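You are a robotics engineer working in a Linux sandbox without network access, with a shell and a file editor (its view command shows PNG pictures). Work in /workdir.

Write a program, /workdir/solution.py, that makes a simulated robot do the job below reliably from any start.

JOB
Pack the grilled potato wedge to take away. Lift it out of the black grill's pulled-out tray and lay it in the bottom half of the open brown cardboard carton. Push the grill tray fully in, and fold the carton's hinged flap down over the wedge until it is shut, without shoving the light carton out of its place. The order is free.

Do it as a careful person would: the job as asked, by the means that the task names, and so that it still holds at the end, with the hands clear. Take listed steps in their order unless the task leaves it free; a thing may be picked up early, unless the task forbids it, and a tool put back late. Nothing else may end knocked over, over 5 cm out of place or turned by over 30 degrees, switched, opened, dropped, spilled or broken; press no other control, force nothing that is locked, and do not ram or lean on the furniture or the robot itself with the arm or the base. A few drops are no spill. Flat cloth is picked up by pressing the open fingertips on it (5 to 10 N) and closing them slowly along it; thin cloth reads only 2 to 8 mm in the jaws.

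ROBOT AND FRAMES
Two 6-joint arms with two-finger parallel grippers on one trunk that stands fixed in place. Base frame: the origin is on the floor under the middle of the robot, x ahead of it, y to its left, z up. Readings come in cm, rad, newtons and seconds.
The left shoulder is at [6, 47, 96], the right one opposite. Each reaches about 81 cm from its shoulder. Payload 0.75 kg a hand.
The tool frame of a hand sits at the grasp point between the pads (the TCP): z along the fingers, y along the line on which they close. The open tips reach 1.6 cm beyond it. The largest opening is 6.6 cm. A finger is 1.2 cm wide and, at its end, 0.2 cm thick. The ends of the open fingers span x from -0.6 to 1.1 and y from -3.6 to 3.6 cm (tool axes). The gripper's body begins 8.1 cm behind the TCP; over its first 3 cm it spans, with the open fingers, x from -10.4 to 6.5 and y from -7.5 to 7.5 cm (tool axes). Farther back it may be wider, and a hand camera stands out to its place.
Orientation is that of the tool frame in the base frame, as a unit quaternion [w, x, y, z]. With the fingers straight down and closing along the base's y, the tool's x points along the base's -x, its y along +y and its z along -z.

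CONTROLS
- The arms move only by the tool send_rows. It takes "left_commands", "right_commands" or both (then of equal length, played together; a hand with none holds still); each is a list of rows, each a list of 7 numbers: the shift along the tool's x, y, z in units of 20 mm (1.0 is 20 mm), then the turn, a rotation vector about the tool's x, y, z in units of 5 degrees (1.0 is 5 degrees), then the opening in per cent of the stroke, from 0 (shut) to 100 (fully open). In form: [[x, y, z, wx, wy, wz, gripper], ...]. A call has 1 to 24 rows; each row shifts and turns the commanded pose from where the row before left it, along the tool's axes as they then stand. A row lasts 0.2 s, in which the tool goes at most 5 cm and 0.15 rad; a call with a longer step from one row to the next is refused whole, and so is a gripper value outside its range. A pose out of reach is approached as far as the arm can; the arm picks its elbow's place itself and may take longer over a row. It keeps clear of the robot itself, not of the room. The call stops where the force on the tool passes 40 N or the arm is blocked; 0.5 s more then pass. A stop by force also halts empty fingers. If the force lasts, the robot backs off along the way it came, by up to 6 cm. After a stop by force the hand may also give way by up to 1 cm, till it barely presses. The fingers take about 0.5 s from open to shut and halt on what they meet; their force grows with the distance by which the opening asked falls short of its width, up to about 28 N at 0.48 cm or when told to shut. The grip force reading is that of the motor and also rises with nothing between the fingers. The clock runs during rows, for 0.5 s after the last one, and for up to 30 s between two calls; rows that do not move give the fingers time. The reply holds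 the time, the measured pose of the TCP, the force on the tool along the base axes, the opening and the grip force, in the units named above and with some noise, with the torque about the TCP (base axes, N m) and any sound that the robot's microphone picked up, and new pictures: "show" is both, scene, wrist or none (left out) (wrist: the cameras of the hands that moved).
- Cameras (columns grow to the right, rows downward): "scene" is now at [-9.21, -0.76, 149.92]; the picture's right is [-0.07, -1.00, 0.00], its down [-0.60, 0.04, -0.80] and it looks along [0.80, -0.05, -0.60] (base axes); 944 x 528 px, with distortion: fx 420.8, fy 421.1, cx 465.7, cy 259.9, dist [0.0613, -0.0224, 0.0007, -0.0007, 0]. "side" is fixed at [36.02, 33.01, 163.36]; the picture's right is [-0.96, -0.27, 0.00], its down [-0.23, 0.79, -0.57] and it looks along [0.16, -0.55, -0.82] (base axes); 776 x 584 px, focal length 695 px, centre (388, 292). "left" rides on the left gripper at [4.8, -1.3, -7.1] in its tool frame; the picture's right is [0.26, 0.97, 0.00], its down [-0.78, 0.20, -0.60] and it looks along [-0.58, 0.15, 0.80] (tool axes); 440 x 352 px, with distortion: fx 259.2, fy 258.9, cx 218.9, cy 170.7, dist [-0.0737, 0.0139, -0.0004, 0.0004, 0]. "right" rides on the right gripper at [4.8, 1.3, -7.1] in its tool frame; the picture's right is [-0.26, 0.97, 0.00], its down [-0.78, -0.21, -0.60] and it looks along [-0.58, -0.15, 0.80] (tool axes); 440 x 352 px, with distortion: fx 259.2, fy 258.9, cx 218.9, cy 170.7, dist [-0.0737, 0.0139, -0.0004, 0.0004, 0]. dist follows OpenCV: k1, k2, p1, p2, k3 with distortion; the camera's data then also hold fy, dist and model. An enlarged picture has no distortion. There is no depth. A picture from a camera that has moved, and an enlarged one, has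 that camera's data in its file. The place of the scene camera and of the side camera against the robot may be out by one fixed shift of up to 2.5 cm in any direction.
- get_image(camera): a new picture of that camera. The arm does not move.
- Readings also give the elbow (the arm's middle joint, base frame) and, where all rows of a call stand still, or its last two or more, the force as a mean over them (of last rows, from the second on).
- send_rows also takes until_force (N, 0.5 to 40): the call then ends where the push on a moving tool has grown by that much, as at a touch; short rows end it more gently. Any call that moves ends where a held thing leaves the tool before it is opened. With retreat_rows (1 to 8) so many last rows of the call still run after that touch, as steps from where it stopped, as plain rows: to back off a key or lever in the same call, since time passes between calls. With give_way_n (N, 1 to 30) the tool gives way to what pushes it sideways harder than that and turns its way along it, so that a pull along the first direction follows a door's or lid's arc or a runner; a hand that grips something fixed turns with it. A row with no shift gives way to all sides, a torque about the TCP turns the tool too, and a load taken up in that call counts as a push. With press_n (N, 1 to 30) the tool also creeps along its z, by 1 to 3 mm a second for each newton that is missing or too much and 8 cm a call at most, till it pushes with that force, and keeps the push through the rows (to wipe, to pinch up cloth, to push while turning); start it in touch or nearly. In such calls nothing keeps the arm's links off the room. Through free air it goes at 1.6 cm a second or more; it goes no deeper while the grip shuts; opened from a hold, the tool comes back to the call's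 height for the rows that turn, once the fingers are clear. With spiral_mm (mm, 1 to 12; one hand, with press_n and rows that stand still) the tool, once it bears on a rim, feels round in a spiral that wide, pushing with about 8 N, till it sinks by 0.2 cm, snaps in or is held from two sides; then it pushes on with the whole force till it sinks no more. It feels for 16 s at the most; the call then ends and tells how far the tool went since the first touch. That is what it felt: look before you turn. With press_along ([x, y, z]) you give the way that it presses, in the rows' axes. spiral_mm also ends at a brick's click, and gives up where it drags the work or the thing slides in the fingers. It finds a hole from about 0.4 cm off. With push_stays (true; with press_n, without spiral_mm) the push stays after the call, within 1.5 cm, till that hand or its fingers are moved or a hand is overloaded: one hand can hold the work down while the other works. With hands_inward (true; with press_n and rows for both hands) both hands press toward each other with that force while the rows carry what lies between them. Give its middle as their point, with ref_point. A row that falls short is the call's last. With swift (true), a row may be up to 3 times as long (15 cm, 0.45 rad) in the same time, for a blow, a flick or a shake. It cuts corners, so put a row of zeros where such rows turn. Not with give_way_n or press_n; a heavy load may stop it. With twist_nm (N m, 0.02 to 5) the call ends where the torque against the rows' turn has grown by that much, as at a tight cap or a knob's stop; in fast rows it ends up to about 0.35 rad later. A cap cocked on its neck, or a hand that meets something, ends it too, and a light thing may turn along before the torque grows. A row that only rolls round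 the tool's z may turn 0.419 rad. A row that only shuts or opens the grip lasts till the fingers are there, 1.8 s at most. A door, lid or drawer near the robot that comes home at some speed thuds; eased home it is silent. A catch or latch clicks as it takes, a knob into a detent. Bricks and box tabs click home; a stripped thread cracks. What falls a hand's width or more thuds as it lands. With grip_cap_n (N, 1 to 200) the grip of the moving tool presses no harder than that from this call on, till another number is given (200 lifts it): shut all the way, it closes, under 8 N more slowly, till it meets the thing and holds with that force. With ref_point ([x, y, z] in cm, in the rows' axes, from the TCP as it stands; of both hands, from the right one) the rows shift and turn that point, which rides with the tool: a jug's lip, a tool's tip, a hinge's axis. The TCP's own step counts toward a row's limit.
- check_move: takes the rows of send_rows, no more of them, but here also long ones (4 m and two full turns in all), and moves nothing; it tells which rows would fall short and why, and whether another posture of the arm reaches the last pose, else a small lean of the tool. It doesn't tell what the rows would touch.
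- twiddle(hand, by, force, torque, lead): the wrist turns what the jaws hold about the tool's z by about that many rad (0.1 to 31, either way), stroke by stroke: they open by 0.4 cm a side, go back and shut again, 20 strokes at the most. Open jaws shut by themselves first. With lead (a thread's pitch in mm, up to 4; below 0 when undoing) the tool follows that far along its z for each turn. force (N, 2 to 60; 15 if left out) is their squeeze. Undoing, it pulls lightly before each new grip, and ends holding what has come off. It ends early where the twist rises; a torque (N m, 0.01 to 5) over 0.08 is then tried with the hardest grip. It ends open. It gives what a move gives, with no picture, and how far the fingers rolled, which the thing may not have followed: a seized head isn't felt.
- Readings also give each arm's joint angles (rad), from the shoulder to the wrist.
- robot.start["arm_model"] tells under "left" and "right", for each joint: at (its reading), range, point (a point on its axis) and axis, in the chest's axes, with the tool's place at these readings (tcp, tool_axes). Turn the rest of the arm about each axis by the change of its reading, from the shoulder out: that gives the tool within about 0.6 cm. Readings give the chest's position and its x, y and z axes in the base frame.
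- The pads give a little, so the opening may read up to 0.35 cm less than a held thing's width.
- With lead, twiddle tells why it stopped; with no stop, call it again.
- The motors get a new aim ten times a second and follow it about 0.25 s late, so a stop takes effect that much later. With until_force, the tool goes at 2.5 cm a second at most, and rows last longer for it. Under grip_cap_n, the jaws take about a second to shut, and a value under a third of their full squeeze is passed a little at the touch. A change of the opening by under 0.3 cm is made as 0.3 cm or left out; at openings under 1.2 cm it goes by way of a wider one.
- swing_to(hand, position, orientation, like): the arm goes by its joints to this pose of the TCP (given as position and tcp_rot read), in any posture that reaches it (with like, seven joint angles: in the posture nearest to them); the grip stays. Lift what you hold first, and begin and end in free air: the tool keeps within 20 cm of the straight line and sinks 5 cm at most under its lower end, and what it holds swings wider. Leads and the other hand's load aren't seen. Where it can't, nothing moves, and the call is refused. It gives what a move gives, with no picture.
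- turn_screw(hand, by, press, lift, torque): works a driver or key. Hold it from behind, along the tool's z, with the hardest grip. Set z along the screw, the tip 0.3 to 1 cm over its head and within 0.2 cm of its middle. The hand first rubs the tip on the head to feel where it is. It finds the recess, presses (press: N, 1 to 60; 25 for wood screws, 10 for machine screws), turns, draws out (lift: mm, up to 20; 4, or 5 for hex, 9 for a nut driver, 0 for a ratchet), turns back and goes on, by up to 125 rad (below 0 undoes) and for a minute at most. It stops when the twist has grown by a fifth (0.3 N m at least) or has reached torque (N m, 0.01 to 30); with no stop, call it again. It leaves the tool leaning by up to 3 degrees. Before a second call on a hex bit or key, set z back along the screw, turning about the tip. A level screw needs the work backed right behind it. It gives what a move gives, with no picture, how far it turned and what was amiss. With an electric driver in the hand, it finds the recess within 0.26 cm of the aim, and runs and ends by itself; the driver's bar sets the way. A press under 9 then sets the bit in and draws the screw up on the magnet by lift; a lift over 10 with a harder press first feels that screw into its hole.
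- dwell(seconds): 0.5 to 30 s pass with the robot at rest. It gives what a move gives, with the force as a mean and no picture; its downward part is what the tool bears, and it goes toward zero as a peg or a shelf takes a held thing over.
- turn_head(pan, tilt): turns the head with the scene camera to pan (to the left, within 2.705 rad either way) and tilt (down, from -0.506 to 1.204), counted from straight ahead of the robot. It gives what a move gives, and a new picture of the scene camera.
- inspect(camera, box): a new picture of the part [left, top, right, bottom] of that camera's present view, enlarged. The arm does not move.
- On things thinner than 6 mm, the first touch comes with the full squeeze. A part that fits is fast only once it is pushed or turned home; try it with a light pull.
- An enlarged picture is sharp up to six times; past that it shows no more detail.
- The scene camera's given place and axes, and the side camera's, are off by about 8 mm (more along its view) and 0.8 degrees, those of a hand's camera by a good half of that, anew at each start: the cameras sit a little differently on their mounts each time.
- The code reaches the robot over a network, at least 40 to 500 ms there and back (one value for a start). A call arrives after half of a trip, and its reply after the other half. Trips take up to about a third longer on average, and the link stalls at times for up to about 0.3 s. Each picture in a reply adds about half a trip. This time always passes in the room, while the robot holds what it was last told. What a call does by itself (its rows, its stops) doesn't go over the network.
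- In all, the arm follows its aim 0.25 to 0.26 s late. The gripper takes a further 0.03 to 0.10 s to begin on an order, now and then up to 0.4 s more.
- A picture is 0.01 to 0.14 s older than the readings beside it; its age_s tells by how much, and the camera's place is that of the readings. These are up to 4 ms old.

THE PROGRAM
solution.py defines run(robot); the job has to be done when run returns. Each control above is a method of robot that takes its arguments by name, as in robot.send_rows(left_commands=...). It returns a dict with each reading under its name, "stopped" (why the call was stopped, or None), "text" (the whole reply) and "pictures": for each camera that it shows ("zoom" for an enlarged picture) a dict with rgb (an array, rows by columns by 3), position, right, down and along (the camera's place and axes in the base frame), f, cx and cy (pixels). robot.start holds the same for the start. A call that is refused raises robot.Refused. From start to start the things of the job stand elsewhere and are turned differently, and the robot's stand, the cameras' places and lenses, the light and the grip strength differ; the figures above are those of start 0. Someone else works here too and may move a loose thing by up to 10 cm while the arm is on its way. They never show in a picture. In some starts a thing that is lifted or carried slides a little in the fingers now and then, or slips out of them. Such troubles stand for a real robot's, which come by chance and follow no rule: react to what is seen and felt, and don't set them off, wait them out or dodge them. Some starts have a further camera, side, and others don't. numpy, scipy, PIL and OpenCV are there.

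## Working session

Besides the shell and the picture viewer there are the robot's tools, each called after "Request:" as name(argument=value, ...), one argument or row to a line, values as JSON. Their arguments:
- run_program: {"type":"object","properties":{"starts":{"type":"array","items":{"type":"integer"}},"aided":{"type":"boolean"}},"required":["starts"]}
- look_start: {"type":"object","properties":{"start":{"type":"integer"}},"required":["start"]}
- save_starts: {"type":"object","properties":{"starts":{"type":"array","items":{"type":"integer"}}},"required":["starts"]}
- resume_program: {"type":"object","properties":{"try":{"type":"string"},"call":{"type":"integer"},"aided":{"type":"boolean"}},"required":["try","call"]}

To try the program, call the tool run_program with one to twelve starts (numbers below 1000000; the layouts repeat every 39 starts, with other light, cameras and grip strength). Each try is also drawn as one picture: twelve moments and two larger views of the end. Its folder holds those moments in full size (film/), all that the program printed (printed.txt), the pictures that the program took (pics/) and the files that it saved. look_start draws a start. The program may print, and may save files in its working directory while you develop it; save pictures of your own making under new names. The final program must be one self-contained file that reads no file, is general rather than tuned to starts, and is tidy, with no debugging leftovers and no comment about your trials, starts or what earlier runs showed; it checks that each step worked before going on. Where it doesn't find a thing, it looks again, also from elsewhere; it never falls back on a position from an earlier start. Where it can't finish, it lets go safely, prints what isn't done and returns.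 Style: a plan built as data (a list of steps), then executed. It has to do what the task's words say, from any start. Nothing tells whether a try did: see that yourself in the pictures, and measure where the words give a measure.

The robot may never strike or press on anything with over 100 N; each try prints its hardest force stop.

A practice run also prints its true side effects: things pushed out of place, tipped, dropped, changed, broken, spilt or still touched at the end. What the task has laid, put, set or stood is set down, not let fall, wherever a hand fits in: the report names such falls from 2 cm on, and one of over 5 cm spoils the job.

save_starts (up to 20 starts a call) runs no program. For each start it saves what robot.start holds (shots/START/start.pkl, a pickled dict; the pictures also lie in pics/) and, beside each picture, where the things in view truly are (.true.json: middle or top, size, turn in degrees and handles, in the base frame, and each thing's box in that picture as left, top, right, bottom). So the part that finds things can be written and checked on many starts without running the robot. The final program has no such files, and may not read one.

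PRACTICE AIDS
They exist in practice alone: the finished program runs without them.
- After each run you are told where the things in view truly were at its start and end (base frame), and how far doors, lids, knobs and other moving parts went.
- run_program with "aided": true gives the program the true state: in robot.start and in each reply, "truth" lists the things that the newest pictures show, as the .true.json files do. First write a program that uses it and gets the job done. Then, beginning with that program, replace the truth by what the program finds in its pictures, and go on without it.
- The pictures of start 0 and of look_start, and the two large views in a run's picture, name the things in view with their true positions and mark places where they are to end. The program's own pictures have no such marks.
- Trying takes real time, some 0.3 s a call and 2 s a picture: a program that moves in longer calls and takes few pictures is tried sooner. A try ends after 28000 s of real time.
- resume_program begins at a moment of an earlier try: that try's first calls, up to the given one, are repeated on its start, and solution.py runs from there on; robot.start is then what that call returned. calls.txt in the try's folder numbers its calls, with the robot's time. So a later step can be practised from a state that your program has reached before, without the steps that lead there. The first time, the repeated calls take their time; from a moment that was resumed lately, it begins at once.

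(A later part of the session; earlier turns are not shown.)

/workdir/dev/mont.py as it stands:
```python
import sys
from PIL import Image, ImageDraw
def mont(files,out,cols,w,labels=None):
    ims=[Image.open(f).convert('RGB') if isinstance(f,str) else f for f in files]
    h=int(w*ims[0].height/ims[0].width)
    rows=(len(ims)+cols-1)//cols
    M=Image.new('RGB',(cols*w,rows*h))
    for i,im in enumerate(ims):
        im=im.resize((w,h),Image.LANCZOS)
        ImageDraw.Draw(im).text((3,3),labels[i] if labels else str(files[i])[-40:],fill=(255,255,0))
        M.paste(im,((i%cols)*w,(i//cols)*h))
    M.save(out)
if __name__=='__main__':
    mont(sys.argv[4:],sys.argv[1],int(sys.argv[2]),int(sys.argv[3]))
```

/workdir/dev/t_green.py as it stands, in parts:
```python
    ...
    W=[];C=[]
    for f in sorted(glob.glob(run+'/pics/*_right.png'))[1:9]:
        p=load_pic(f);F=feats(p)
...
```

Request:
run_program(
  starts=[84,87,90,94,95,99,100,121,123,128,195,210],
)

```text
start 84: the program ran to its end; ended at 209 s after 131 calls; force stops 0; side effects: none; picture: runs/053_start84/film.png
truly, at the start (base frame, cm): potato wedge middle [38.4, -37.8, 82.7], turned -61.0 degrees; burger box top [34.0, -3.9, 80.2], turned -179.0 degrees; grill tray middle [40.2, -35.2, 82.2], slid to 17.0 (shut 0.0, open 19.0); burger box lid middle [34.2, -15.2, 89.0], turned to 110.2 degrees (shut 0.0, open 165.0); mince toast middle [43.0, 77.0, 97.8], turned -20.0 degrees; glass plate middle [43.0, 77.0, 96.7], turned -90.0 degrees; baking tray middle [53.5, 77.5, 96.2], turned 0.0 degrees; white cheese piece middle [38.0, 20.0, 81.5], turned -90.0 degrees; tongs middle [62.1, 77.9, 97.5], turned -20.0 degrees; food box middle [62.8, 78.5, 98.9], turned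 0.0 degrees; olive tongs middle [66.6, 20.4, 90.7], turned -85.0 degrees; olive tongs arm middle [64.7, 18.5, 88.8], turned to -0.0 degrees (shut 0.0, open 7.0); tongs arm middle [64.1, 79.6, 97.4], turned to -0.0 degrees (shut 0.0, open 15.0); pail handle middle [32.4, 76.5, 75.2], turned to -0.0 degrees (shut 0.0, open 234.0); pail lid middle [40.5, 79.5, 131.3], turned -90.0 degrees; pail lid middle [30.0, 83.0, 81.7], turned 80.0 degrees
truly, at the end (base frame, cm): potato wedge middle [34.5, -4.0, 81.1], turned -30.0 degrees; grill tray middle [57.2, -34.0, 82.2], slid to 0.0 (shut 0.0, open 19.0); burger box lid middle [34.2, -3.5, 86.2], turned to -0.0 degrees (shut 0.0, open 165.0); pail lid middle [40.5, 79.5, 131.3], turned -90.0 degrees; mince toast middle [43.0, 77.0, 97.8], turned -20.0 degrees; glass plate middle [43.0, 77.0, 96.7], turned -90.0 degrees; white cheese piece middle [38.0, 20.0, 81.5], turned -90.0 degrees; capers jar middle [54.8, 77.0, 136.4], turned 10.0 degrees; baking tray middle [53.5, 77.5, 96.2], turned 0.0 degrees; party grill middle [61.5, -34.0, 84.6], turned -86.0 degrees; grill switch middle [67.0, -54.7, 84.5], turned to -26.0 degrees (shut -26.0, open 26.0)
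truly, parts that move: grill tray slides from 0 (shut) to 190 (open) mm: 170 at the start, -0 to 170 on the way, 0 at the end; burger box lid turns from 0 (shut) to 165 (open) degrees: 110.2 at the start, -0 to 111.2 on the way, -0 at the end; olive tongs arm turns from 0 (shut) to 7 (open) degrees: -0 at the start, -0 to -0 on the way, -0 at the end; tongs arm turns from 0 (shut) to 15 (open) degrees: -0 at the start, -0 to -0 on the way, -0 at the end; pail handle turns from 0 (shut) to 234 (open) degrees: -0 at the start, -0 to -0 on the way, -0 at the end; grill switch turns from -26 (shut) to 26 (open) degrees: -26 at the start, -26 to -26 on the way, -26 at the end; waffle iron lid turns from 0 (shut) to 84 (open) degrees: -0 at the start, -0 to -0 on the way, -0 at the end
Done: the wedge is in the carton, the tray is in and the flap is shut.

start 87: the program ran to its end; ended at 1384 s after 964 calls; force stops 0; side effects: none; picture: runs/053_start87/film.png
truly, at the start (base frame, cm): potato wedge middle [43.3, -26.5, 82.7], turned 167.0 degrees; burger box top [35.4, 6.9, 80.2], turned 145.0 degrees; grill tray middle [35.2, -35.2, 82.2], slid to 17.0 (shut 0.0, open 19.0); burger box lid middle [29.0, -2.4, 89.0], turned to 110.2 degrees (shut 0.0, open 165.0); burger box middle [35.4, 6.9, 81.8], turned 145.0 degrees; party grill middle [56.5, -34.0, 84.6], turned -86.0 degrees; white cheese piece middle [33.0, 20.0, 81.5], turned -90.0 degrees; pail lid middle [60.8, 13.4, 95.9], turned -90.0 degrees; waffle iron lid middle [58.2, -3.5, 86.5], turned to -0.0 degrees (shut 0.0, open 84.0); waffle iron middle [57.8, -3.5, 83.0], turned -90.0 degrees; olive tongs arm middle [59.7, 18.5, 88.8], turned to -0.0 degrees (shut 0.0,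 open 7.0); olives pail middle [61.0, 16.8, 87.5], turned -28.0 degrees; olive tongs middle [61.6, 20.4, 90.7], turned -85.0 degrees; grill switch middle [61.9, -54.7, 84.5], turned to -26.0 degrees (shut -26.0, open 26.0)
truly, at the end (base frame, cm): potato wedge middle [64.5, -22.5, 82.7], turned -151.0 degrees; burger box top [35.4, 6.9, 80.2], turned 145.0 degrees; grill tray middle [53.0, -34.0, 82.2], slid to 0.0 (shut 0.0, open 19.0); burger box lid middle [29.0, -2.4, 89.0], turned to 110.2 degrees (shut 0.0, open 165.0); mince toast middle [38.0, 77.0, 97.8], turned -20.0 degrees; glass plate middle [38.0, 77.0, 96.7], turned -90.0 degrees; baking tray middle [48.5, 77.5, 96.2], turned 0.0 degrees; grill switch middle [62.0, -54.9, 84.5], turned to -26.0 degrees (shut -26.0, open 26.0); party grill middle [57.3, -34.1, 84.6], turned -88.0 degrees; white cheese piece middle [33.0, 20.0, 81.5], turned -90.0 degrees; olive tongs middle [61.6, 20.4, 90.7], turned -85.0 degrees; tongs middle [57.2, 77.9, 97.5], turned -20.0 degrees; food box middle [57.8, 78.5, 98.9], turned 0.0 degrees
truly, parts that move: grill tray slides from 0 (shut) to 190 (open) mm: 170 at the start, -0 to 170 on the way, 0 at the end; burger box lid turns from 0 (shut) to 165 (open) degrees: 110.2 at the start, 110.2 to 110.2 on the way, 110.2 at the end; waffle iron lid turns from 0 (shut) to 84 (open) degrees: -0 at the start, -0 to -0 on the way, -0 at the end; olive tongs arm turns from 0 (shut) to 7 (open) degrees: -0 at the start, -0 to -0 on the way, -0 at the end; grill switch turns from -26 (shut) to 26 (open) degrees: -26 at the start, -26 to -26 on the way, -26 at the end
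find the wedge and make room round it: the right arm was stopped: stopped in row 6 (right hand): the held thing left the tool; the commanded pose is now the measured one
find the wedge and make room round it: the wedge is no longer where it was seen
lift the wedge out: the fingers closed without the wedge
lift the wedge out: the fingers closed without the wedge
lift the wedge out: the fingers closed without the wedge
lift the wedge out: the fingers closed without the wedge
lift the wedge out: the fingers closed without the wedge
lift the wedge out: the fingers closed without the wedge
find the wedge and make room round it: the fingers closed without the wedge
find the wedge and make room round it: the fingers closed without the wedge
lift the wedge out: the fingers closed without the wedge
find the wedge and make room round it: the wedge is not to be seen
find the wedge and make room round it: the wedge is not to be seen
find the wedge and make room round it: the wedge is not to be seen
find the wedge and make room round it: the wedge is not to be seen
find the wedge and make room round it: the wedge is not to be seen
find the wedge and make room round it: the wedge is not to be seen
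find the wedge and make room round it: the wedge is not to be seen
find the wedge and make room round it: the wedge is not to be seen
find the wedge and make room round it: the wedge is not to be seen
find the wedge and make room round it: the wedge is not to be seen
Not done: find the wedge and make room round it; fold the flap shut; lay the wedge in the carton; lift the wedge out; push the tray in

start 90: the program ran to its end; ended at 255 s after 184 calls; force stops 0; side effects: none; picture: runs/053_start90/film.png
truly, at the start (base frame, cm): potato wedge middle [40.0, -30.6, 82.7], turned 57.0 degrees; burger box top [30.4, 3.8, 80.2], turned -97.0 degrees; grill tray middle [35.2, -35.2, 82.2], slid to 17.0 (shut 0.0, open 19.0); burger box lid middle [41.6, 2.4, 89.0], turned to 110.2 degrees (shut 0.0, open 165.0); mince toast middle [38.0, 77.0, 97.8], turned -20.0 degrees; glass plate middle [38.0, 77.0, 96.7], turned -90.0 degrees; baking tray middle [48.5, 77.5, 96.2], turned 0.0 degrees; white cheese piece middle [33.0, 20.0, 81.5], turned -90.0 degrees; tongs middle [57.2, 77.9, 97.5], turned -20.0 degrees; olive tongs middle [61.6, 20.4, 90.7], turned -85.0 degrees; food box middle [57.8, 78.5, 98.9], turned 0.0 degrees; olive tongs arm middle [59.7, 18.5, 88.8], turned to -0.0 degrees (shut 0.0, open 7.0); tongs arm middle [59.2, 79.5, 97.4], turned to -0.0 degrees (shut 0.0, open 15.0); pail lid middle [60.8, 13.4, 95.9], turned -90.0 degrees; party grill middle [56.5, -34.0, 84.6], turned -86.0 degrees; olives pail middle [61.0, 16.8, 87.5], turned -28.0 degrees
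truly, at the end (base frame, cm): potato wedge middle [31.1, 3.7, 81.1], turned 87.0 degrees; burger box top [30.4, 3.8, 80.2], turned -97.0 degrees; grill tray middle [52.2, -34.1, 82.2], slid to 0.0 (shut 0.0, open 19.0); burger box lid middle [30.3, 3.9, 86.2], turned to -0.0 degrees (shut 0.0, open 165.0); mince toast middle [38.0, 77.0, 97.8], turned -20.0 degrees; glass plate middle [38.0, 77.0, 96.7], turned -90.0 degrees; baking tray middle [48.5, 77.5, 96.2], turned 0.0 degrees; white cheese piece middle [33.0, 20.0, 81.5], turned -90.0 degrees; party grill middle [56.5, -34.0, 84.6], turned -86.0 degrees; olive tongs middle [61.6, 20.4, 90.7], turned -85.0 degrees; tongs middle [57.2, 77.9, 97.5], turned -20.0 degrees; olive tongs arm middle [59.7, 18.5, 88.8], turned to -0.0 degrees (shut 0.0, open 7.0); pail lid middle [60.8, 13.4, 95.9], turned -90.0 degrees
truly, parts that move: grill tray slides from 0 (shut) to 190 (open) mm: 170 at the start, -0 to 170.1 on the way, 0 at the end; burger box lid turns from 0 (shut) to 165 (open) degrees: 110.2 at the start, -0 to 110.4 on the way, -0 at the end; olive tongs arm turns from 0 (shut) to 7 (open) degrees: -0 at the start, -0 to -0 on the way, -0 at the end; tongs arm turns from 0 (shut) to 15 (open) degrees: -0 at the start, -0 to -0 on the way, -0 at the end; grill switch turns from -26 (shut) to 26 (open) degrees: -26 at the start, -26 to -26 on the way, -26 at the end; waffle iron lid turns from 0 (shut) to 84 (open) degrees: -0 at the start, -0 to -0 on the way, -0 at the end
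lift the wedge out: the right arm was stopped: stopped in row 7 (right hand): the held thing left the tool; the commanded pose is now the measured one
lift the wedge out: the right arm was stopped: stopped in row 7 (right hand): the held thing left the tool; the commanded pose is now the measured one
Done: the wedge is in the carton, the tray is in and the flap is shut.

start 94: the program ran to its end; ended at 199 s after 133 calls; force stops 0; side effects: none; picture: runs/053_start94/film.png
truly, at the start (base frame, cm): potato wedge middle [34.6, -33.6, 82.7], turned -111.0 degrees; burger box top [36.5, 6.9, 80.2], turned -26.0 degrees; grill tray middle [40.2, -35.2, 82.2], slid to 17.0 (shut 0.0, open 19.0); burger box lid middle [41.4, 17.1, 89.0], turned to 110.2 degrees (shut 0.0, open 165.0); burger box middle [36.5, 6.9, 81.8], turned -26.0 degrees; white cheese piece middle [38.0, 20.0, 81.5], turned -90.0 degrees; party grill middle [61.5, -34.0, 84.6], turned -86.0 degrees; pail lid middle [65.8, 13.4, 95.9], turned -90.0 degrees; waffle iron lid middle [63.2, -3.5, 86.5], turned to -0.0 degrees (shut 0.0, open 84.0); waffle iron middle [62.8, -3.5, 83.0], turned -90.0 degrees; olive tongs arm middle [64.7, 18.5, 88.8], turned to -0.0 degrees (shut 0.0, open 7.0)
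truly, at the end (base frame, cm): potato wedge middle [36.2, 7.5, 81.1], turned -135.0 degrees; burger box top [36.5, 6.8, 80.2], turned -26.0 degrees; grill tray middle [57.2, -34.0, 82.2], slid to 0.0 (shut 0.0, open 19.0); burger box lid middle [36.5, 6.8, 86.2], turned to -0.0 degrees (shut 0.0, open 165.0); mince toast middle [43.0, 77.0, 97.8], turned -20.0 degrees; glass plate middle [43.0, 77.0, 96.7], turned -90.0 degrees; white cheese piece middle [38.0, 20.0, 81.5], turned -90.0 degrees; baking tray middle [53.5, 77.5, 96.2], turned 0.0 degrees; party grill middle [61.5, -34.0, 84.6], turned -86.0 degrees; grill switch middle [67.0, -54.7, 84.5], turned to -26.0 degrees (shut -26.0, open 26.0)
truly, parts that move: grill tray slides from 0 (shut) to 190 (open) mm: 170 at the start, -0 to 170 on the way, 0 at the end; burger box lid turns from 0 (shut) to 165 (open) degrees: 110.2 at the start, -0 to 110.4 on the way, -0 at the end; waffle iron lid turns from 0 (shut) to 84 (open) degrees: -0 at the start, -0 to -0 on the way, -0 at the end; olive tongs arm turns from 0 (shut) to 7 (open) degrees: -0 at the start, -0 to -0 on the way, -0 at the end; grill switch turns from -26 (shut) to 26 (open) degrees: -26 at the start, -26 to -26 on the way, -26 at the end
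Done: the wedge is in the carton, the tray is in and the flap is shut.

start 95: the program ran to its end; ended at 189 s after 135 calls; force stops 0; side effects: none; picture: runs/053_start95/film.png
truly, at the start (base frame, cm): potato wedge middle [41.6, -29.8, 82.7], turned 82.0 degrees; burger box top [47.9, -3.9, 80.2], turned -4.0 degrees; grill tray middle [45.2, -35.2, 82.2], slid to 17.0 (shut 0.0, open 19.0); burger box lid middle [48.7, 7.3, 89.0], turned to 110.2 degrees (shut 0.0, open 165.0); white cheese piece middle [43.0, 20.0, 81.5], turned -90.0 degrees; burger box middle [47.9, -3.9, 81.8], turned -4.0 degrees; pail lid middle [70.8, 13.4, 95.9], turned -90.0 degrees; party grill middle [66.5, -34.0, 84.6], turned -86.0 degrees
truly, at the end (base frame, cm): potato wedge middle [48.0, -3.5, 81.1], turned 151.0 degrees; burger box top [48.0, -4.1, 80.2], turned -4.0 degrees; grill tray middle [62.2, -34.0, 82.2], slid to 0.0 (shut 0.0, open 19.0); burger box lid middle [48.0, -4.2, 86.2], turned to -0.0 degrees (shut 0.0, open 165.0); mince toast middle [48.0, 77.0, 97.8], turned -20.0 degrees; glass plate middle [48.0, 77.0, 96.7], turned -90.0 degrees; white cheese piece middle [43.0, 20.0, 81.5], turned -90.0 degrees
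truly, parts that move: grill tray slides from 0 (shut) to 190 (open) mm: 170 at the start, -0 to 170 on the way, 0 at the end; burger box lid turns from 0 (shut) to 165 (open) degrees: 110.2 at the start, -0 to 110.3 on the way, -0 at the end; waffle iron lid turns from 0 (shut) to 84 (open) degrees: -0 at the start, -0 to -0 on the way, -0 at the end; olive tongs arm turns from 0 (shut) to 7 (open) degrees: -0 at the start, -0 to -0 on the way, -0 at the end
Done: the wedge is in the carton, the tray is in and the flap is shut.

start 99: the program ran to its end; ended at 228 s after 160 calls; force stops 0; side effects: none; picture: runs/053_start99/film.png
truly, at the start (base frame, cm): potato wedge middle [45.4, -23.5, 82.7], turned -33.0 degrees; burger box top [37.2, -3.4, 80.2], turned 63.0 degrees; grill tray middle [40.2, -35.2, 82.2], slid to 17.0 (shut 0.0, open 19.0); burger box lid middle [27.1, 1.7, 89.0], turned to 110.2 degrees (shut 0.0, open 165.0); burger box middle [37.2, -3.4, 81.8], turned 63.0 degrees; white cheese piece middle [38.0, 20.0, 81.5], turned -90.0 degrees; party grill middle [61.5, -34.0, 84.6], turned -86.0 degrees; pail lid middle [65.8, 13.4, 95.9], turned -90.0 degrees; waffle iron lid middle [63.2, -3.5, 86.5], turned to -0.0 degrees (shut 0.0, open 84.0); waffle iron middle [62.8, -3.5, 83.0], turned -90.0 degrees; olive tongs arm middle [64.7, 18.5, 88.8], turned to -0.0 degrees (shut 0.0, open 7.0); olives pail middle [66.0, 16.8, 87.5], turned -28.0 degrees
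truly, at the end (base frame, cm): potato wedge middle [37.5, -3.3, 81.1], turned -119.0 degrees; burger box top [37.7, -3.5, 80.2], turned 63.0 degrees; grill tray middle [57.2, -34.1, 82.2], slid to 0.0 (shut 0.0, open 19.0); burger box lid middle [37.7, -3.5, 86.2], turned to -0.0 degrees (shut 0.0, open 165.0); mince toast middle [43.0, 77.0, 97.8], turned -20.0 degrees; glass plate middle [43.0, 77.0, 96.7], turned -90.0 degrees; white cheese piece middle [38.0, 20.0, 81.5], turned -90.0 degrees; baking tray middle [53.5, 77.5, 96.2], turned 0.0 degrees; roast peppers jar middle [62.2, 74.0, 136.6], turned -20.0 degrees; party grill middle [61.5, -34.0, 84.6], turned -86.0 degrees
truly, parts that move: grill tray slides from 0 (shut) to 190 (open) mm: 170 at the start, -0 to 170 on the way, 0 at the end; burger box lid turns from 0 (shut) to 165 (open) degrees: 110.2 at the start, -0 to 110.7 on the way, -0 at the end; waffle iron lid turns from 0 (shut) to 84 (open) degrees: -0 at the start, -0 to -0 on the way, -0 at the end; olive tongs arm turns from 0 (shut) to 7 (open) degrees: -0 at the start, -0 to -0 on the way, -0 at the end; grill switch turns from -26 (shut) to 26 (open) degrees: -26 at the start, -26 to -26 on the way, -26 at the end
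Done: the wedge is in the carton, the tray is in and the flap is shut.

start 100: the program ran to its end; ended at 1414 s after 860 calls; force stops 0; side effects: none; picture: runs/053_start100/film.png
truly, at the start (base frame, cm): potato wedge middle [37.0, -37.1, 82.7], turned -107.0 degrees; burger box top [29.3, -6.3, 80.2], turned -99.0 degrees; grill tray middle [35.2, -35.2, 82.2], slid to 17.0 (shut 0.0, open 19.0); burger box lid middle [40.4, -8.1, 89.0], turned to 110.2 degrees (shut 0.0, open 165.0); mince toast middle [38.0, 77.0, 97.8], turned -20.0 degrees; glass plate middle [38.0, 77.0, 96.7], turned -90.0 degrees; baking tray middle [48.5, 77.5, 96.2], turned 0.0 degrees; party grill middle [56.5, -34.0, 84.6], turned -86.0 degrees; tongs middle [57.1, 77.9, 97.5], turned -20.0 degrees; food box middle [57.8, 78.5, 98.9], turned 0.0 degrees; olive tongs middle [61.6, 20.4, 90.7], turned -85.0 degrees; tongs arm middle [59.1, 79.6, 97.4], turned to -0.0 degrees (shut 0.0, open 15.0); white cheese piece middle [33.0, 20.0, 81.5], turned -90.0 degrees; olive tongs arm middle [59.7, 18.5, 88.8], turned to -0.0 degrees (shut 0.0, open 7.0); pail lid middle [60.8, 13.4, 95.9], turned -90.0 degrees; olives pail middle [61.0, 16.8, 87.5], turned -28.0 degrees
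truly, at the end (base frame, cm): potato wedge middle [28.6, -32.7, 82.7], turned -81.0 degrees; burger box top [29.3, -6.3, 80.2], turned -99.0 degrees; grill tray middle [36.2, -35.2, 82.2], slid to 16.06 (shut 0.0, open 19.0); burger box lid middle [40.4, -8.1, 89.0], turned to 110.2 degrees (shut 0.0, open 165.0); baking tray middle [48.5, 77.5, 96.2], turned 0.0 degrees; white cheese piece middle [33.0, 20.0, 81.5], turned -90.0 degrees; party grill middle [56.5, -34.0, 84.6], turned -86.0 degrees; olive tongs middle [61.6, 20.4, 90.7], turned -85.0 degrees; tongs middle [57.1, 77.9, 97.5], turned -20.0 degrees; olive tongs arm middle [59.7, 18.5, 88.8], turned to -0.0 degrees (shut 0.0, open 7.0); pail lid middle [60.8, 13.4, 95.9], turned -90.0 degrees; food box middle [57.8, 78.5, 98.9], turned 0.0 degrees
truly, parts that move: grill tray slides from 0 (shut) to 190 (open) mm: 170 at the start, 155.4 to 170 on the way, 160.6 at the end; burger box lid turns from 0 (shut) to 165 (open) degrees: 110.2 at the start, 110.2 to 110.2 on the way, 110.2 at the end; tongs arm turns from 0 (shut) to 15 (open) degrees: -0 at the start, -0 to -0 on the way, -0 at the end; olive tongs arm turns from 0 (shut) to 7 (open) degrees: -0 at the start, -0 to -0 on the way, -0 at the end; waffle iron lid turns from 0 (shut) to 84 (open) degrees: -0 at the start, -0 to -0 on the way, -0 at the end
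 out: the right arm was stopped: stopped in row 8 (right hand): the held thing left the tool; the commanded pose is now the measured one
lift the wedge out: the right arm was stopped: stopped in row 6 (right hand): the held thing left the tool; the commanded pose is now the measured one
lift the wedge out: the right arm was stopped: stopped in row 6 (right hand): the held thing left the tool; the commanded pose is now the measured one
lift the wedge out: the right arm was stopped: stopped in row 6 (right hand): the held thing left the tool; the commanded pose is now the measured one
lift the wedge out: the right arm was stopped: stopped in row 8 (right hand): the held thing left the tool; the commanded pose is now the measured one
lift the wedge out: the right arm was stopped: stopped in row 8 (right hand): the held thing left the tool; the commanded pose is now the measured one
lift the wedge out: the right arm was stopped: stopped in row 5 (right hand): the held thing left the tool; the commanded pose is now the measured one
lift the wedge out: the right arm was stopped: stopped in row 4 (right hand): the held thing left the tool; the commanded pose is now the measured one
lift the wedge out: the fingers closed without the wedge
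lift the wedge out: the fingers closed without the wedge
free the hands: the right arm was stopped: stopped in row 3 (right hand): the held thing left the tool; the commanded pose is now the measured one
lift the wedge out: the right arm was stopped: stopped in row 6 (right hand): the held thing left the tool; the commanded pose is now the measured one
lift the wedge out: the fingers closed without the wedge
lift the wedge out: the fingers closed without the wedge
lift the wedge out: the fingers closed without the wedge
lift the wedge out: the fingers closed without the wedge
lift the wedge out: the fingers closed without the wedge
lift the wedge out: the fingers closed without the wedge
lift the wedge out: the fingers closed without the wedge
lift the wedge out: the fingers closed without the wedge
lift the wedge out: the fingers closed without the wedge
lift the wedge out: the fingers closed without the wedge
lift the wedge out: the fingers closed without the wedge
lift the wedge out: the fingers closed without the wedge
lift the wedge out: the fingers closed without the wedge
lift the wedge out: the fingers closed without the wedge
Not done: fold the flap shut; lay the wedge in the carton; lift the wedge out; push the tray in

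start 121: the program ran to its end; ended at 177 s after 132 calls; force stops 0; side effects: none; picture: runs/053_start121/film.png
truly, at the start (base frame, cm): potato wedge middle [39.0, -41.0, 82.7], turned -26.0 degrees; burger box top [36.3, -3.4, 80.2], turned 122.0 degrees; grill tray middle [35.2, -40.2, 82.2], slid to 17.0 (shut 0.0, open 19.0); burger box lid middle [26.8, -9.4, 89.0], turned to 110.2 degrees (shut 0.0, open 165.0); mince toast middle [38.0, 72.0, 97.8], turned -20.0 degrees; glass plate middle [38.0, 72.0, 96.7], turned -90.0 degrees; baking tray middle [48.5, 72.5, 96.2], turned 0.0 degrees; tongs middle [57.1, 72.9, 97.5], turned -20.0 degrees; food box middle [57.8, 73.5, 98.9], turned 0.0 degrees; tongs arm middle [59.1, 74.6, 97.4], turned to -0.0 degrees (shut 0.0, open 15.0); party grill middle [56.5, -39.0, 84.6], turned -86.0 degrees; olive tongs middle [61.6, 15.4, 90.7], turned -85.0 degrees
truly, at the end (base frame, cm): potato wedge middle [37.5, -4.4, 81.1], turned -13.0 degrees; burger box top [36.7, -2.9, 80.2], turned 122.0 degrees; grill tray middle [52.2, -39.0, 82.2], slid to 0.0 (shut 0.0, open 19.0); burger box lid middle [36.8, -2.9, 86.2], turned to -0.0 degrees (shut 0.0, open 165.0); mince toast middle [38.0, 72.0, 97.8], turned -20.0 degrees; glass plate middle [38.0, 72.0, 96.7], turned -90.0 degrees; baking tray middle [48.5, 72.5, 96.2], turned 0.0 degrees; party grill middle [56.5, -39.0, 84.6], turned -86.0 degrees; tongs middle [57.1, 72.9, 97.5], turned -20.0 degrees; food box middle [57.8, 73.5, 98.9], turned 0.0 degrees; tongs arm middle [59.1, 74.6, 97.4], turned to -0.0 degrees (shut 0.0, open 15.0)
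truly, parts that move: grill tray slides from 0 (shut) to 190 (open) mm: 170 at the start, -0 to 170 on the way, 0 at the end; burger box lid turns from 0 (shut) to 165 (open) degrees: 110.2 at the start, -0 to 111.3 on the way, -0 at the end; tongs arm turns from 0 (shut) to 15 (open) degrees: -0 at the start, -0 to -0 on the way, -0 at the end; grill switch turns from -26 (shut) to 26 (open) degrees: -26 at the start, -26 to -26 on the way, -26 at the end; waffle iron lid turns from 0 (shut) to 84 (open) degrees: -0 at the start, -0 to -0 on the way, -0 at the end; olive tongs arm turns from 0 (shut) to 7 (open) degrees: -0 at the start, -0 to -0 on the way, -0 at the end
Done: the wedge is in the carton, the tray is in and the flap is shut.

start 123: the program ran to its end; ended at 187 s after 127 calls; force stops 0; side effects: none; picture: runs/053_start123/film.png
truly, at the start (base frame, cm): potato wedge middle [38.4, -37.9, 82.7], turned -61.0 degrees; burger box top [34.0, -3.9, 80.2], turned -179.0 degrees; grill tray middle [40.2, -35.2, 82.2], slid to 17.0 (shut 0.0, open 19.0); burger box lid middle [34.2, -15.2, 89.0], turned to 110.2 degrees (shut 0.0, open 165.0); mince toast middle [43.0, 77.0, 97.8], turned -20.0 degrees; glass plate middle [43.0, 77.0, 96.7], turned -90.0 degrees; baking tray middle [53.5, 77.5, 96.2], turned 0.0 degrees; party grill middle [61.5, -34.0, 84.6], turned -86.0 degrees; tongs middle [62.2, 77.9, 97.5], turned -20.0 degrees; white cheese piece middle [38.0, 20.0, 81.5], turned -90.0 degrees; food box middle [62.8, 78.5, 98.9], turned 0.0 degrees; olive tongs middle [66.6, 20.4, 90.7], turned -85.0 degrees; tongs arm middle [64.2, 79.5, 97.4], turned to -0.0 degrees (shut 0.0, open 15.0); olive tongs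 arm middle [64.7, 18.5, 88.8], turned to -0.0 degrees (shut 0.0, open 7.0)
truly, at the end (base frame, cm): potato wedge middle [34.6, -4.1, 81.1], turned -32.0 degrees; burger box top [34.1, -3.7, 80.2], turned -179.0 degrees; grill tray middle [57.2, -34.1, 82.2], slid to 0.0 (shut 0.0, open 19.0); burger box lid middle [34.1, -3.7, 86.2], turned to -0.0 degrees (shut 0.0, open 165.0); glass plate middle [43.0, 77.0, 96.7], turned -90.0 degrees; white cheese piece middle [38.0, 20.0, 81.5], turned -90.0 degrees; capers jar middle [54.8, 77.0, 136.4], turned 10.0 degrees; baking tray middle [53.5, 77.5, 96.2], turned 0.0 degrees; party grill middle [61.5, -34.0, 84.6], turned -86.0 degrees
truly, parts that move: grill tray slides from 0 (shut) to 190 (open) mm: 170 at the start, -0 to 170 on the way, 0 at the end; burger box lid turns from 0 (shut) to 165 (open) degrees: 110.2 at the start, -0 to 110.3 on the way, -0 at the end; tongs arm turns from 0 (shut) to 15 (open) degrees: -0 at the start, -0 to -0 on the way, -0 at the end; olive tongs arm turns from 0 (shut) to 7 (open) degrees: -0 at the start, -0 to -0 on the way, -0 at the end; grill switch turns from -26 (shut) to 26 (open) degrees: -26 at the start, -26 to -26 on the way, -26 at the end; waffle iron lid turns from 0 (shut) to 84 (open) degrees: -0 at the start, -0 to -0 on the way, -0 at the end
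Done: the wedge is in the carton, the tray is in and the flap is shut.

start 128: the program ran to its end; ended at 204 s after 140 calls; force stops 0; side effects: none; picture: runs/053_start128/film.png
truly, at the start (base frame, cm): potato wedge middle [37.5, -22.8, 82.7], turned -127.0 degrees; burger box top [40.1, 4.3, 80.2], turned 161.0 degrees; grill tray middle [40.2, -35.2, 82.2], slid to 17.0 (shut 0.0, open 19.0); burger box lid middle [36.4, -6.3, 89.0], turned to 110.2 degrees (shut 0.0, open 165.0); burger box middle [40.1, 4.3, 81.8], turned 161.0 degrees; party grill middle [61.5, -34.0, 84.6], turned -86.0 degrees; white cheese piece middle [38.0, 20.0, 81.5], turned -90.0 degrees; pail lid middle [65.8, 13.4, 95.9], turned -90.0 degrees; waffle iron lid middle [63.2, -3.5, 86.5], turned to -0.0 degrees (shut 0.0, open 84.0); waffle iron middle [62.8, -3.5, 83.0], turned -90.0 degrees; olive tongs arm middle [64.7, 18.5, 88.8], turned to -0.0 degrees (shut 0.0, open 7.0)
truly, at the end (base frame, cm): potato wedge middle [40.8, 6.3, 81.1], turned -166.0 degrees; burger box top [40.4, 4.5, 80.2], turned 160.0 degrees; grill tray middle [57.2, -34.0, 82.2], slid to 0.0 (shut 0.0, open 19.0); burger box lid middle [40.5, 4.6, 86.2], turned to -0.0 degrees (shut 0.0, open 165.0); mince toast middle [43.0, 77.0, 97.8], turned -20.0 degrees; glass plate middle [43.0, 77.0, 96.7], turned -90.0 degrees; white cheese piece middle [38.0, 20.0, 81.5], turned -90.0 degrees; baking tray middle [53.5, 77.5, 96.2], turned 0.0 degrees; roast peppers jar middle [62.2, 74.0, 136.6], turned -20.0 degrees
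truly, parts that move: grill tray slides from 0 (shut) to 190 (open) mm: 170 at the start, -0 to 170 on the way, 0 at the end; burger box lid turns from 0 (shut) to 165 (open) degrees: 110.2 at the start, -0 to 111.1 on the way, -0 at the end; waffle iron lid turns from 0 (shut) to 84 (open) degrees: -0 at the start, -0 to -0 on the way, -0 at the end; olive tongs arm turns from 0 (shut) to 7 (open) degrees: -0 at the start, -0 to -0 on the way, -0 at the end
Done: the wedge is in the carton, the tray is in and the flap is shut.

start 195: the program ran to its end; ended at 307 s after 237 calls; force stops 0; side effects: none; picture: runs/053_start195/film.png
truly, at the start (base frame, cm): potato wedge middle [56.2, -23.2, 82.7], turned 135.0 degrees; burger box top [49.1, 3.9, 80.2], turned -72.0 degrees; grill tray middle [50.2, -35.2, 82.2], slid to 17.0 (shut 0.0, open 19.0); burger box lid middle [59.8, 7.5, 89.0], turned to 110.2 degrees (shut 0.0, open 165.0); burger box middle [49.1, 3.9, 81.8], turned -72.0 degrees; white cheese piece middle [48.0, 20.0, 81.5], turned -90.0 degrees
truly, at the end (base frame, cm): potato wedge middle [49.4, 3.6, 81.1], turned -159.0 degrees; burger box top [49.2, 3.6, 80.2], turned -71.0 degrees; grill tray middle [67.2, -34.0, 82.2], slid to 0.0 (shut 0.0, open 19.0); burger box lid middle [49.1, 3.6, 86.2], turned to -0.0 degrees (shut 0.0, open 165.0); mince toast middle [53.0, 77.0, 97.8], turned -20.0 degrees; glass plate middle [53.0, 77.0, 96.7], turned -90.0 degrees; pizza pan middle [21.0, 79.5, 96.3], turned -50.0 degrees; white cheese piece middle [48.0, 20.0, 81.5], turned -90.0 degrees
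truly, parts that move: grill tray slides from 0 (shut) to 190 (open) mm: 170 at the start, -0 to 170.2 on the way, 0 at the end; burger box lid turns from 0 (shut) to 165 (open) degrees: 110.2 at the start, -0 to 110.8 on the way, -0 at the end; waffle iron lid turns from 0 (shut) to 84 (open) degrees: -0 at the start, -0 to -0 on the way, -0 at the end; olive tongs arm turns from 0 (shut) to 7 (open) degrees: -0 at the start, -0 to -0 on the way, -0 at the end
lift the wedge out: the right arm was stopped: stopped in row 8 (right hand): the held thing left the tool; the commanded pose is now the measured one
lift the wedge out: the right arm was stopped: stopped in row 6 (right hand): the held thing left the tool; the commanded pose is now the measured one
lay the wedge in the carton: the right arm was stopped: stopped in row 1 (right hand): the held thing left the tool; the commanded pose is now the measured one
Done: the wedge is in the carton, the tray is in and the flap is shut.

start 210: the program ran to its end; ended at 261 s after 144 calls; force stops 0; side effects: none; picture: runs/053_start210/film.png
truly, at the start (base frame, cm): potato wedge middle [54.8, -31.2, 82.7], turned -165.0 degrees; burger box top [43.5, 4.6, 80.2], turned -81.0 degrees; grill tray middle [50.2, -35.2, 82.2], slid to 17.0 (shut 0.0, open 19.0); burger box lid middle [54.6, 6.4, 89.0], turned to 110.2 degrees (shut 0.0, open 165.0); burger box middle [43.5, 4.6, 81.8], turned -81.0 degrees; white cheese piece middle [48.0, 20.0, 81.5], turned -90.0 degrees
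truly, at the end (base frame, cm): potato wedge middle [44.0, 4.5, 81.1], turned -178.0 degrees; burger box top [43.6, 4.5, 80.2], turned -81.0 degrees; grill tray middle [67.2, -34.1, 82.2], slid to 0.0 (shut 0.0, open 19.0); burger box lid middle [43.5, 4.5, 86.2], turned to -0.0 degrees (shut 0.0, open 165.0); mince toast middle [53.0, 77.0, 97.8], turned -20.0 degrees; glass plate middle [53.0, 77.0, 96.7], turned -90.0 degrees; white cheese piece middle [48.0, 20.0, 81.5], turned -90.0 degrees
truly, parts that move: grill tray slides from 0 (shut) to 190 (open) mm: 170 at the start, -0 to 170.2 on the way, 0 at the end; burger box lid turns from 0 (shut) to 165 (open) degrees: 110.2 at the start, -0 to 110.4 on the way, -0 at the end; waffle iron lid turns from 0 (shut) to 84 (open) degrees: -0 at the start, -0 to -0 on the way, -0 at the end; olive tongs arm turns from 0 (shut) to 7 (open) degrees: -0 at the start, -0 to -0 on the way, -0 at the end
Done: the wedge is in the carton, the tray is in and the flap is shut.
```

```bash
cd /workdir; cat runs/053_start100/printed.txt | cut -c1-70 | uniq -c; head -c 600 runs/053_start100/calls.txt; ls runs/053_start87/pics | grep png | sed 's/.png//;s/_right/r/;s/_zoom/z/;s/_scene/s/;s/_left/l/' | head -110 | tr '\n' ' '
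```

```text
      3 lift the wedge out: the right arm was stopped: stopped in row 8 (right
      1 lift the wedge out: the right arm was stopped: stopped in row 7 (right
      1 lift the wedge out: the right arm was stopped: stopped in row 6 (right
      1 lift the wedge out: the right arm was stopped: stopped in row 8 (right
      3 lift the wedge out: the right arm was stopped: stopped in row 6 (right
      2 lift the wedge out: the right arm was stopped: stopped in row 8 (right
      1 lift the wedge out: the right arm was stopped: stopped in row 5 (right
      1 lift the wedge out: the right arm was stopped: stopped in row 4 (right
      2 lift the wedge out: the fingers closed without the wedge
      1 free the hands: the right arm was stopped: stopped in row 3 (right han
      1 lift the wedge out: the right arm was stopped: stopped in row 6 (right
     14 lift the wedge out: the fingers closed without the wedge
      1 Not done: fold the flap shut; lay the wedge in the carton; lift the we
1 1.2 s send_rows
2 4.0 s send_rows
3 5.1 s send_rows
4 6.6 s send_rows
5 9.7 s send_rows
6 10.7 s send_rows
7 12.4 s turn_head
8 13.0 s inspect
9 15.9 s turn_head
10 16.8 s inspect
11 18.4 s send_rows
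12 21.4 s send_rows
13 24.5 s send_rows
14 24.9 s inspect
15 26.3 s send_rows
16 27.2 s inspect
17 28.6 s send_rows
18 29.1 s inspect
19 29.6 s inspect
20 32.9 s send_rows
21 35.4 s send_rows
22 37.8 s send_rows
23 38.8 s send_rows
24 39.9 s send_rows
25 41.5 s send_rows
26 42.8 s send_rows
27 44.0 s send_rows
28 45.2 s send_rows
29 46.3 s send_rows
30 47.7 s send_rows
31 49.0 s send_rows
32 50.000l 000r 000s 000_side 003r 007l 008s 009z 010s 011z 019z 020r 022z 023r 024z 025z 030r 036r 040r 055z 056r 058z 059z 065r 071r 074z 075r 076z 077z 082r 089r 094r 098r 1000z 1008r 1009z 1018l 1019z 114z 115r 116z 117z 123r 129r 135r 138r 153z 154r 155z 156z 162r 169r 175r 178r 193z 194r 195z 196z 202r 208r 213r 217r 232z 233r 234z 235z 240r 246r 251r 254r 269z 270r 271z 272z 278r 282r 287r 290r 304z 305r 306z 307z 310r 311z 314r 320r 325r 328r 343z 344r 345z 346z 351r 352z 354r 360r 365r 368r 382z 383r 384z 385z 391r 392z 394r 398r 403r 406r 423z 424r 
```

View /workdir/runs/053_start87/film.png

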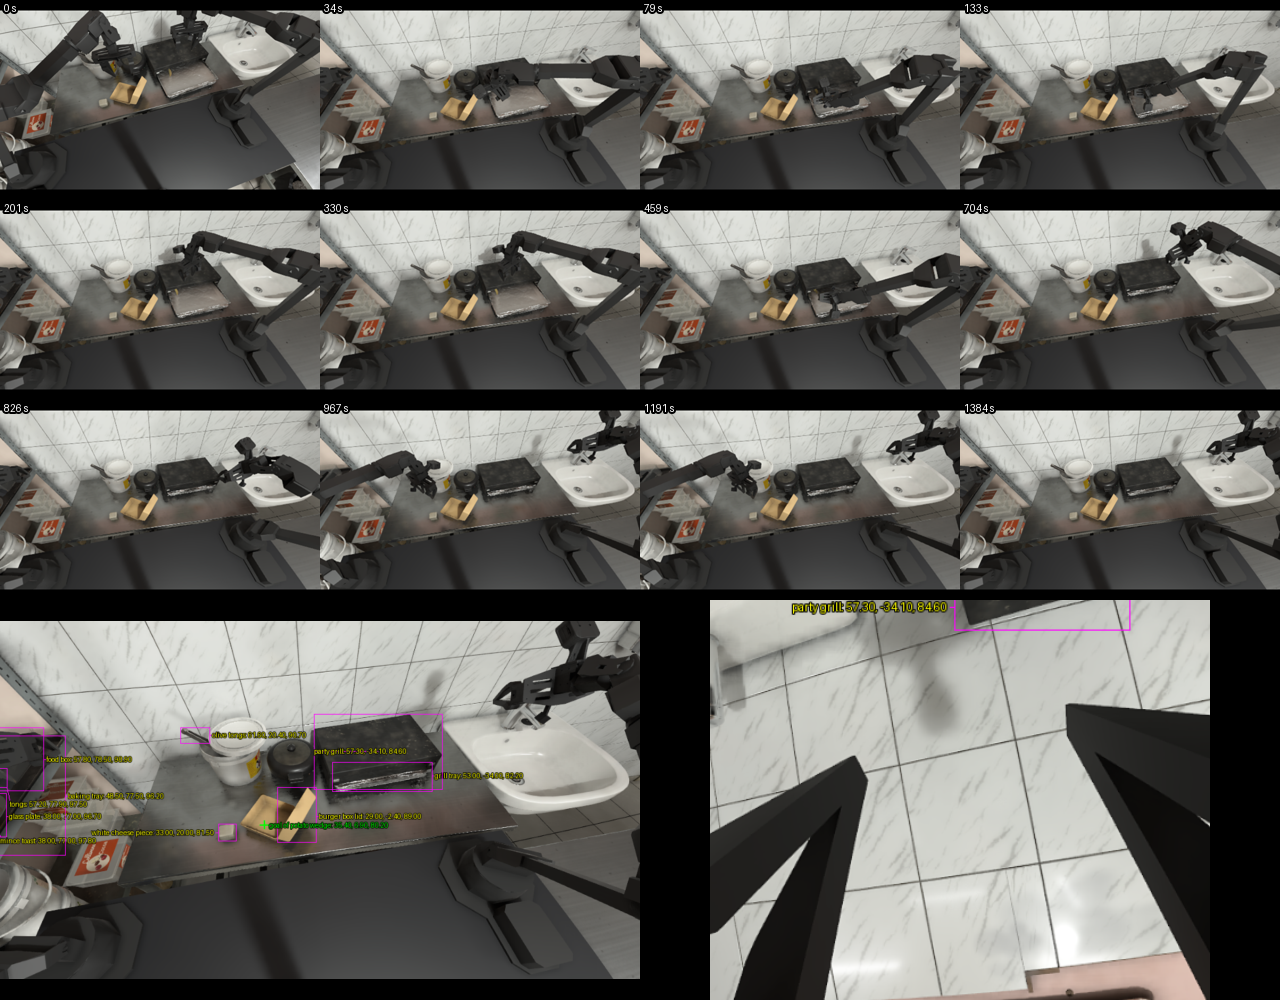

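```bash
cd /workdir/runs/053_start87/pics; python3 /workdir/dev/mont.py /workdir/dev/m1.png 4 330 040_right.png 056_right.png 075_right.png 082_right.png 089_right.png 098_right.png 115_right.png 123_right.png 138_right.png 154_right.png 178_right.png 194_right.png; cd ../../053_start100/pics; L=($(ls *_right.png | sort -n)); echo ${#L[@]} ${L[@]} | sed 's/_right.png//g'
```

```text
127 000 003 018 021 030 036 039 065 073 079 082 101 108 113 117 135 141 146 150 167 174 179 182 199 205 210 213 231 237 242 245 262 268 273 276 293 299 304 307 324 330 335 338 354 360 366 369 385 391 396 399 415 420 426 429 443 449 454 457 473 479 484 487 502 507 512 515 532 537 542 546 561 566 571 575 587 592 597 600 613 618 623 626 639 644 649 652 665 670 675 678 689 695 700 703 715 720 725 728 741 746 751 754 765 771 776 779 790 795 800 803 816 821 826 829 841 846 851 855 866 871 876 879 891 897 902 905
```

View /workdir/dev/m1.png

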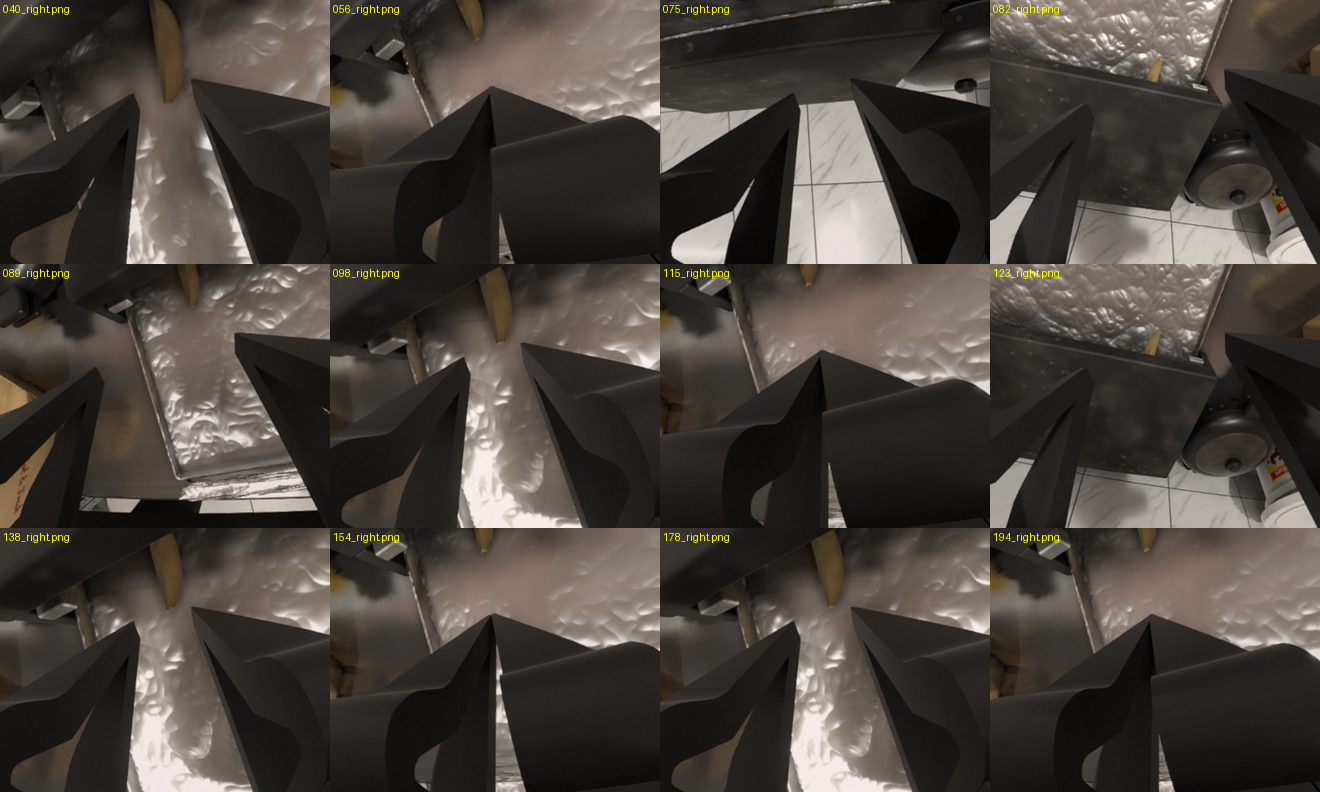

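```bash
cd /workdir/runs/053_start100/pics; python3 /workdir/dev/mont.py /workdir/dev/m1.png 4 330 039_right.png 065_right.png 117_right.png 213_right.png 339_right.png 399_right.png 429_right.png 457_right.png 600_right.png 613_right.png 897_right.png 905_right.png 2>/dev/null || python3 /workdir/dev/mont.py /workdir/dev/m1.png 4 330 039_right.png 065_right.png 117_right.png 213_right.png 338_right.png 399_right.png 429_right.png 457_right.png 600_right.png 613_right.png 897_right.png 905_right.png
```

```text
(no output)
```

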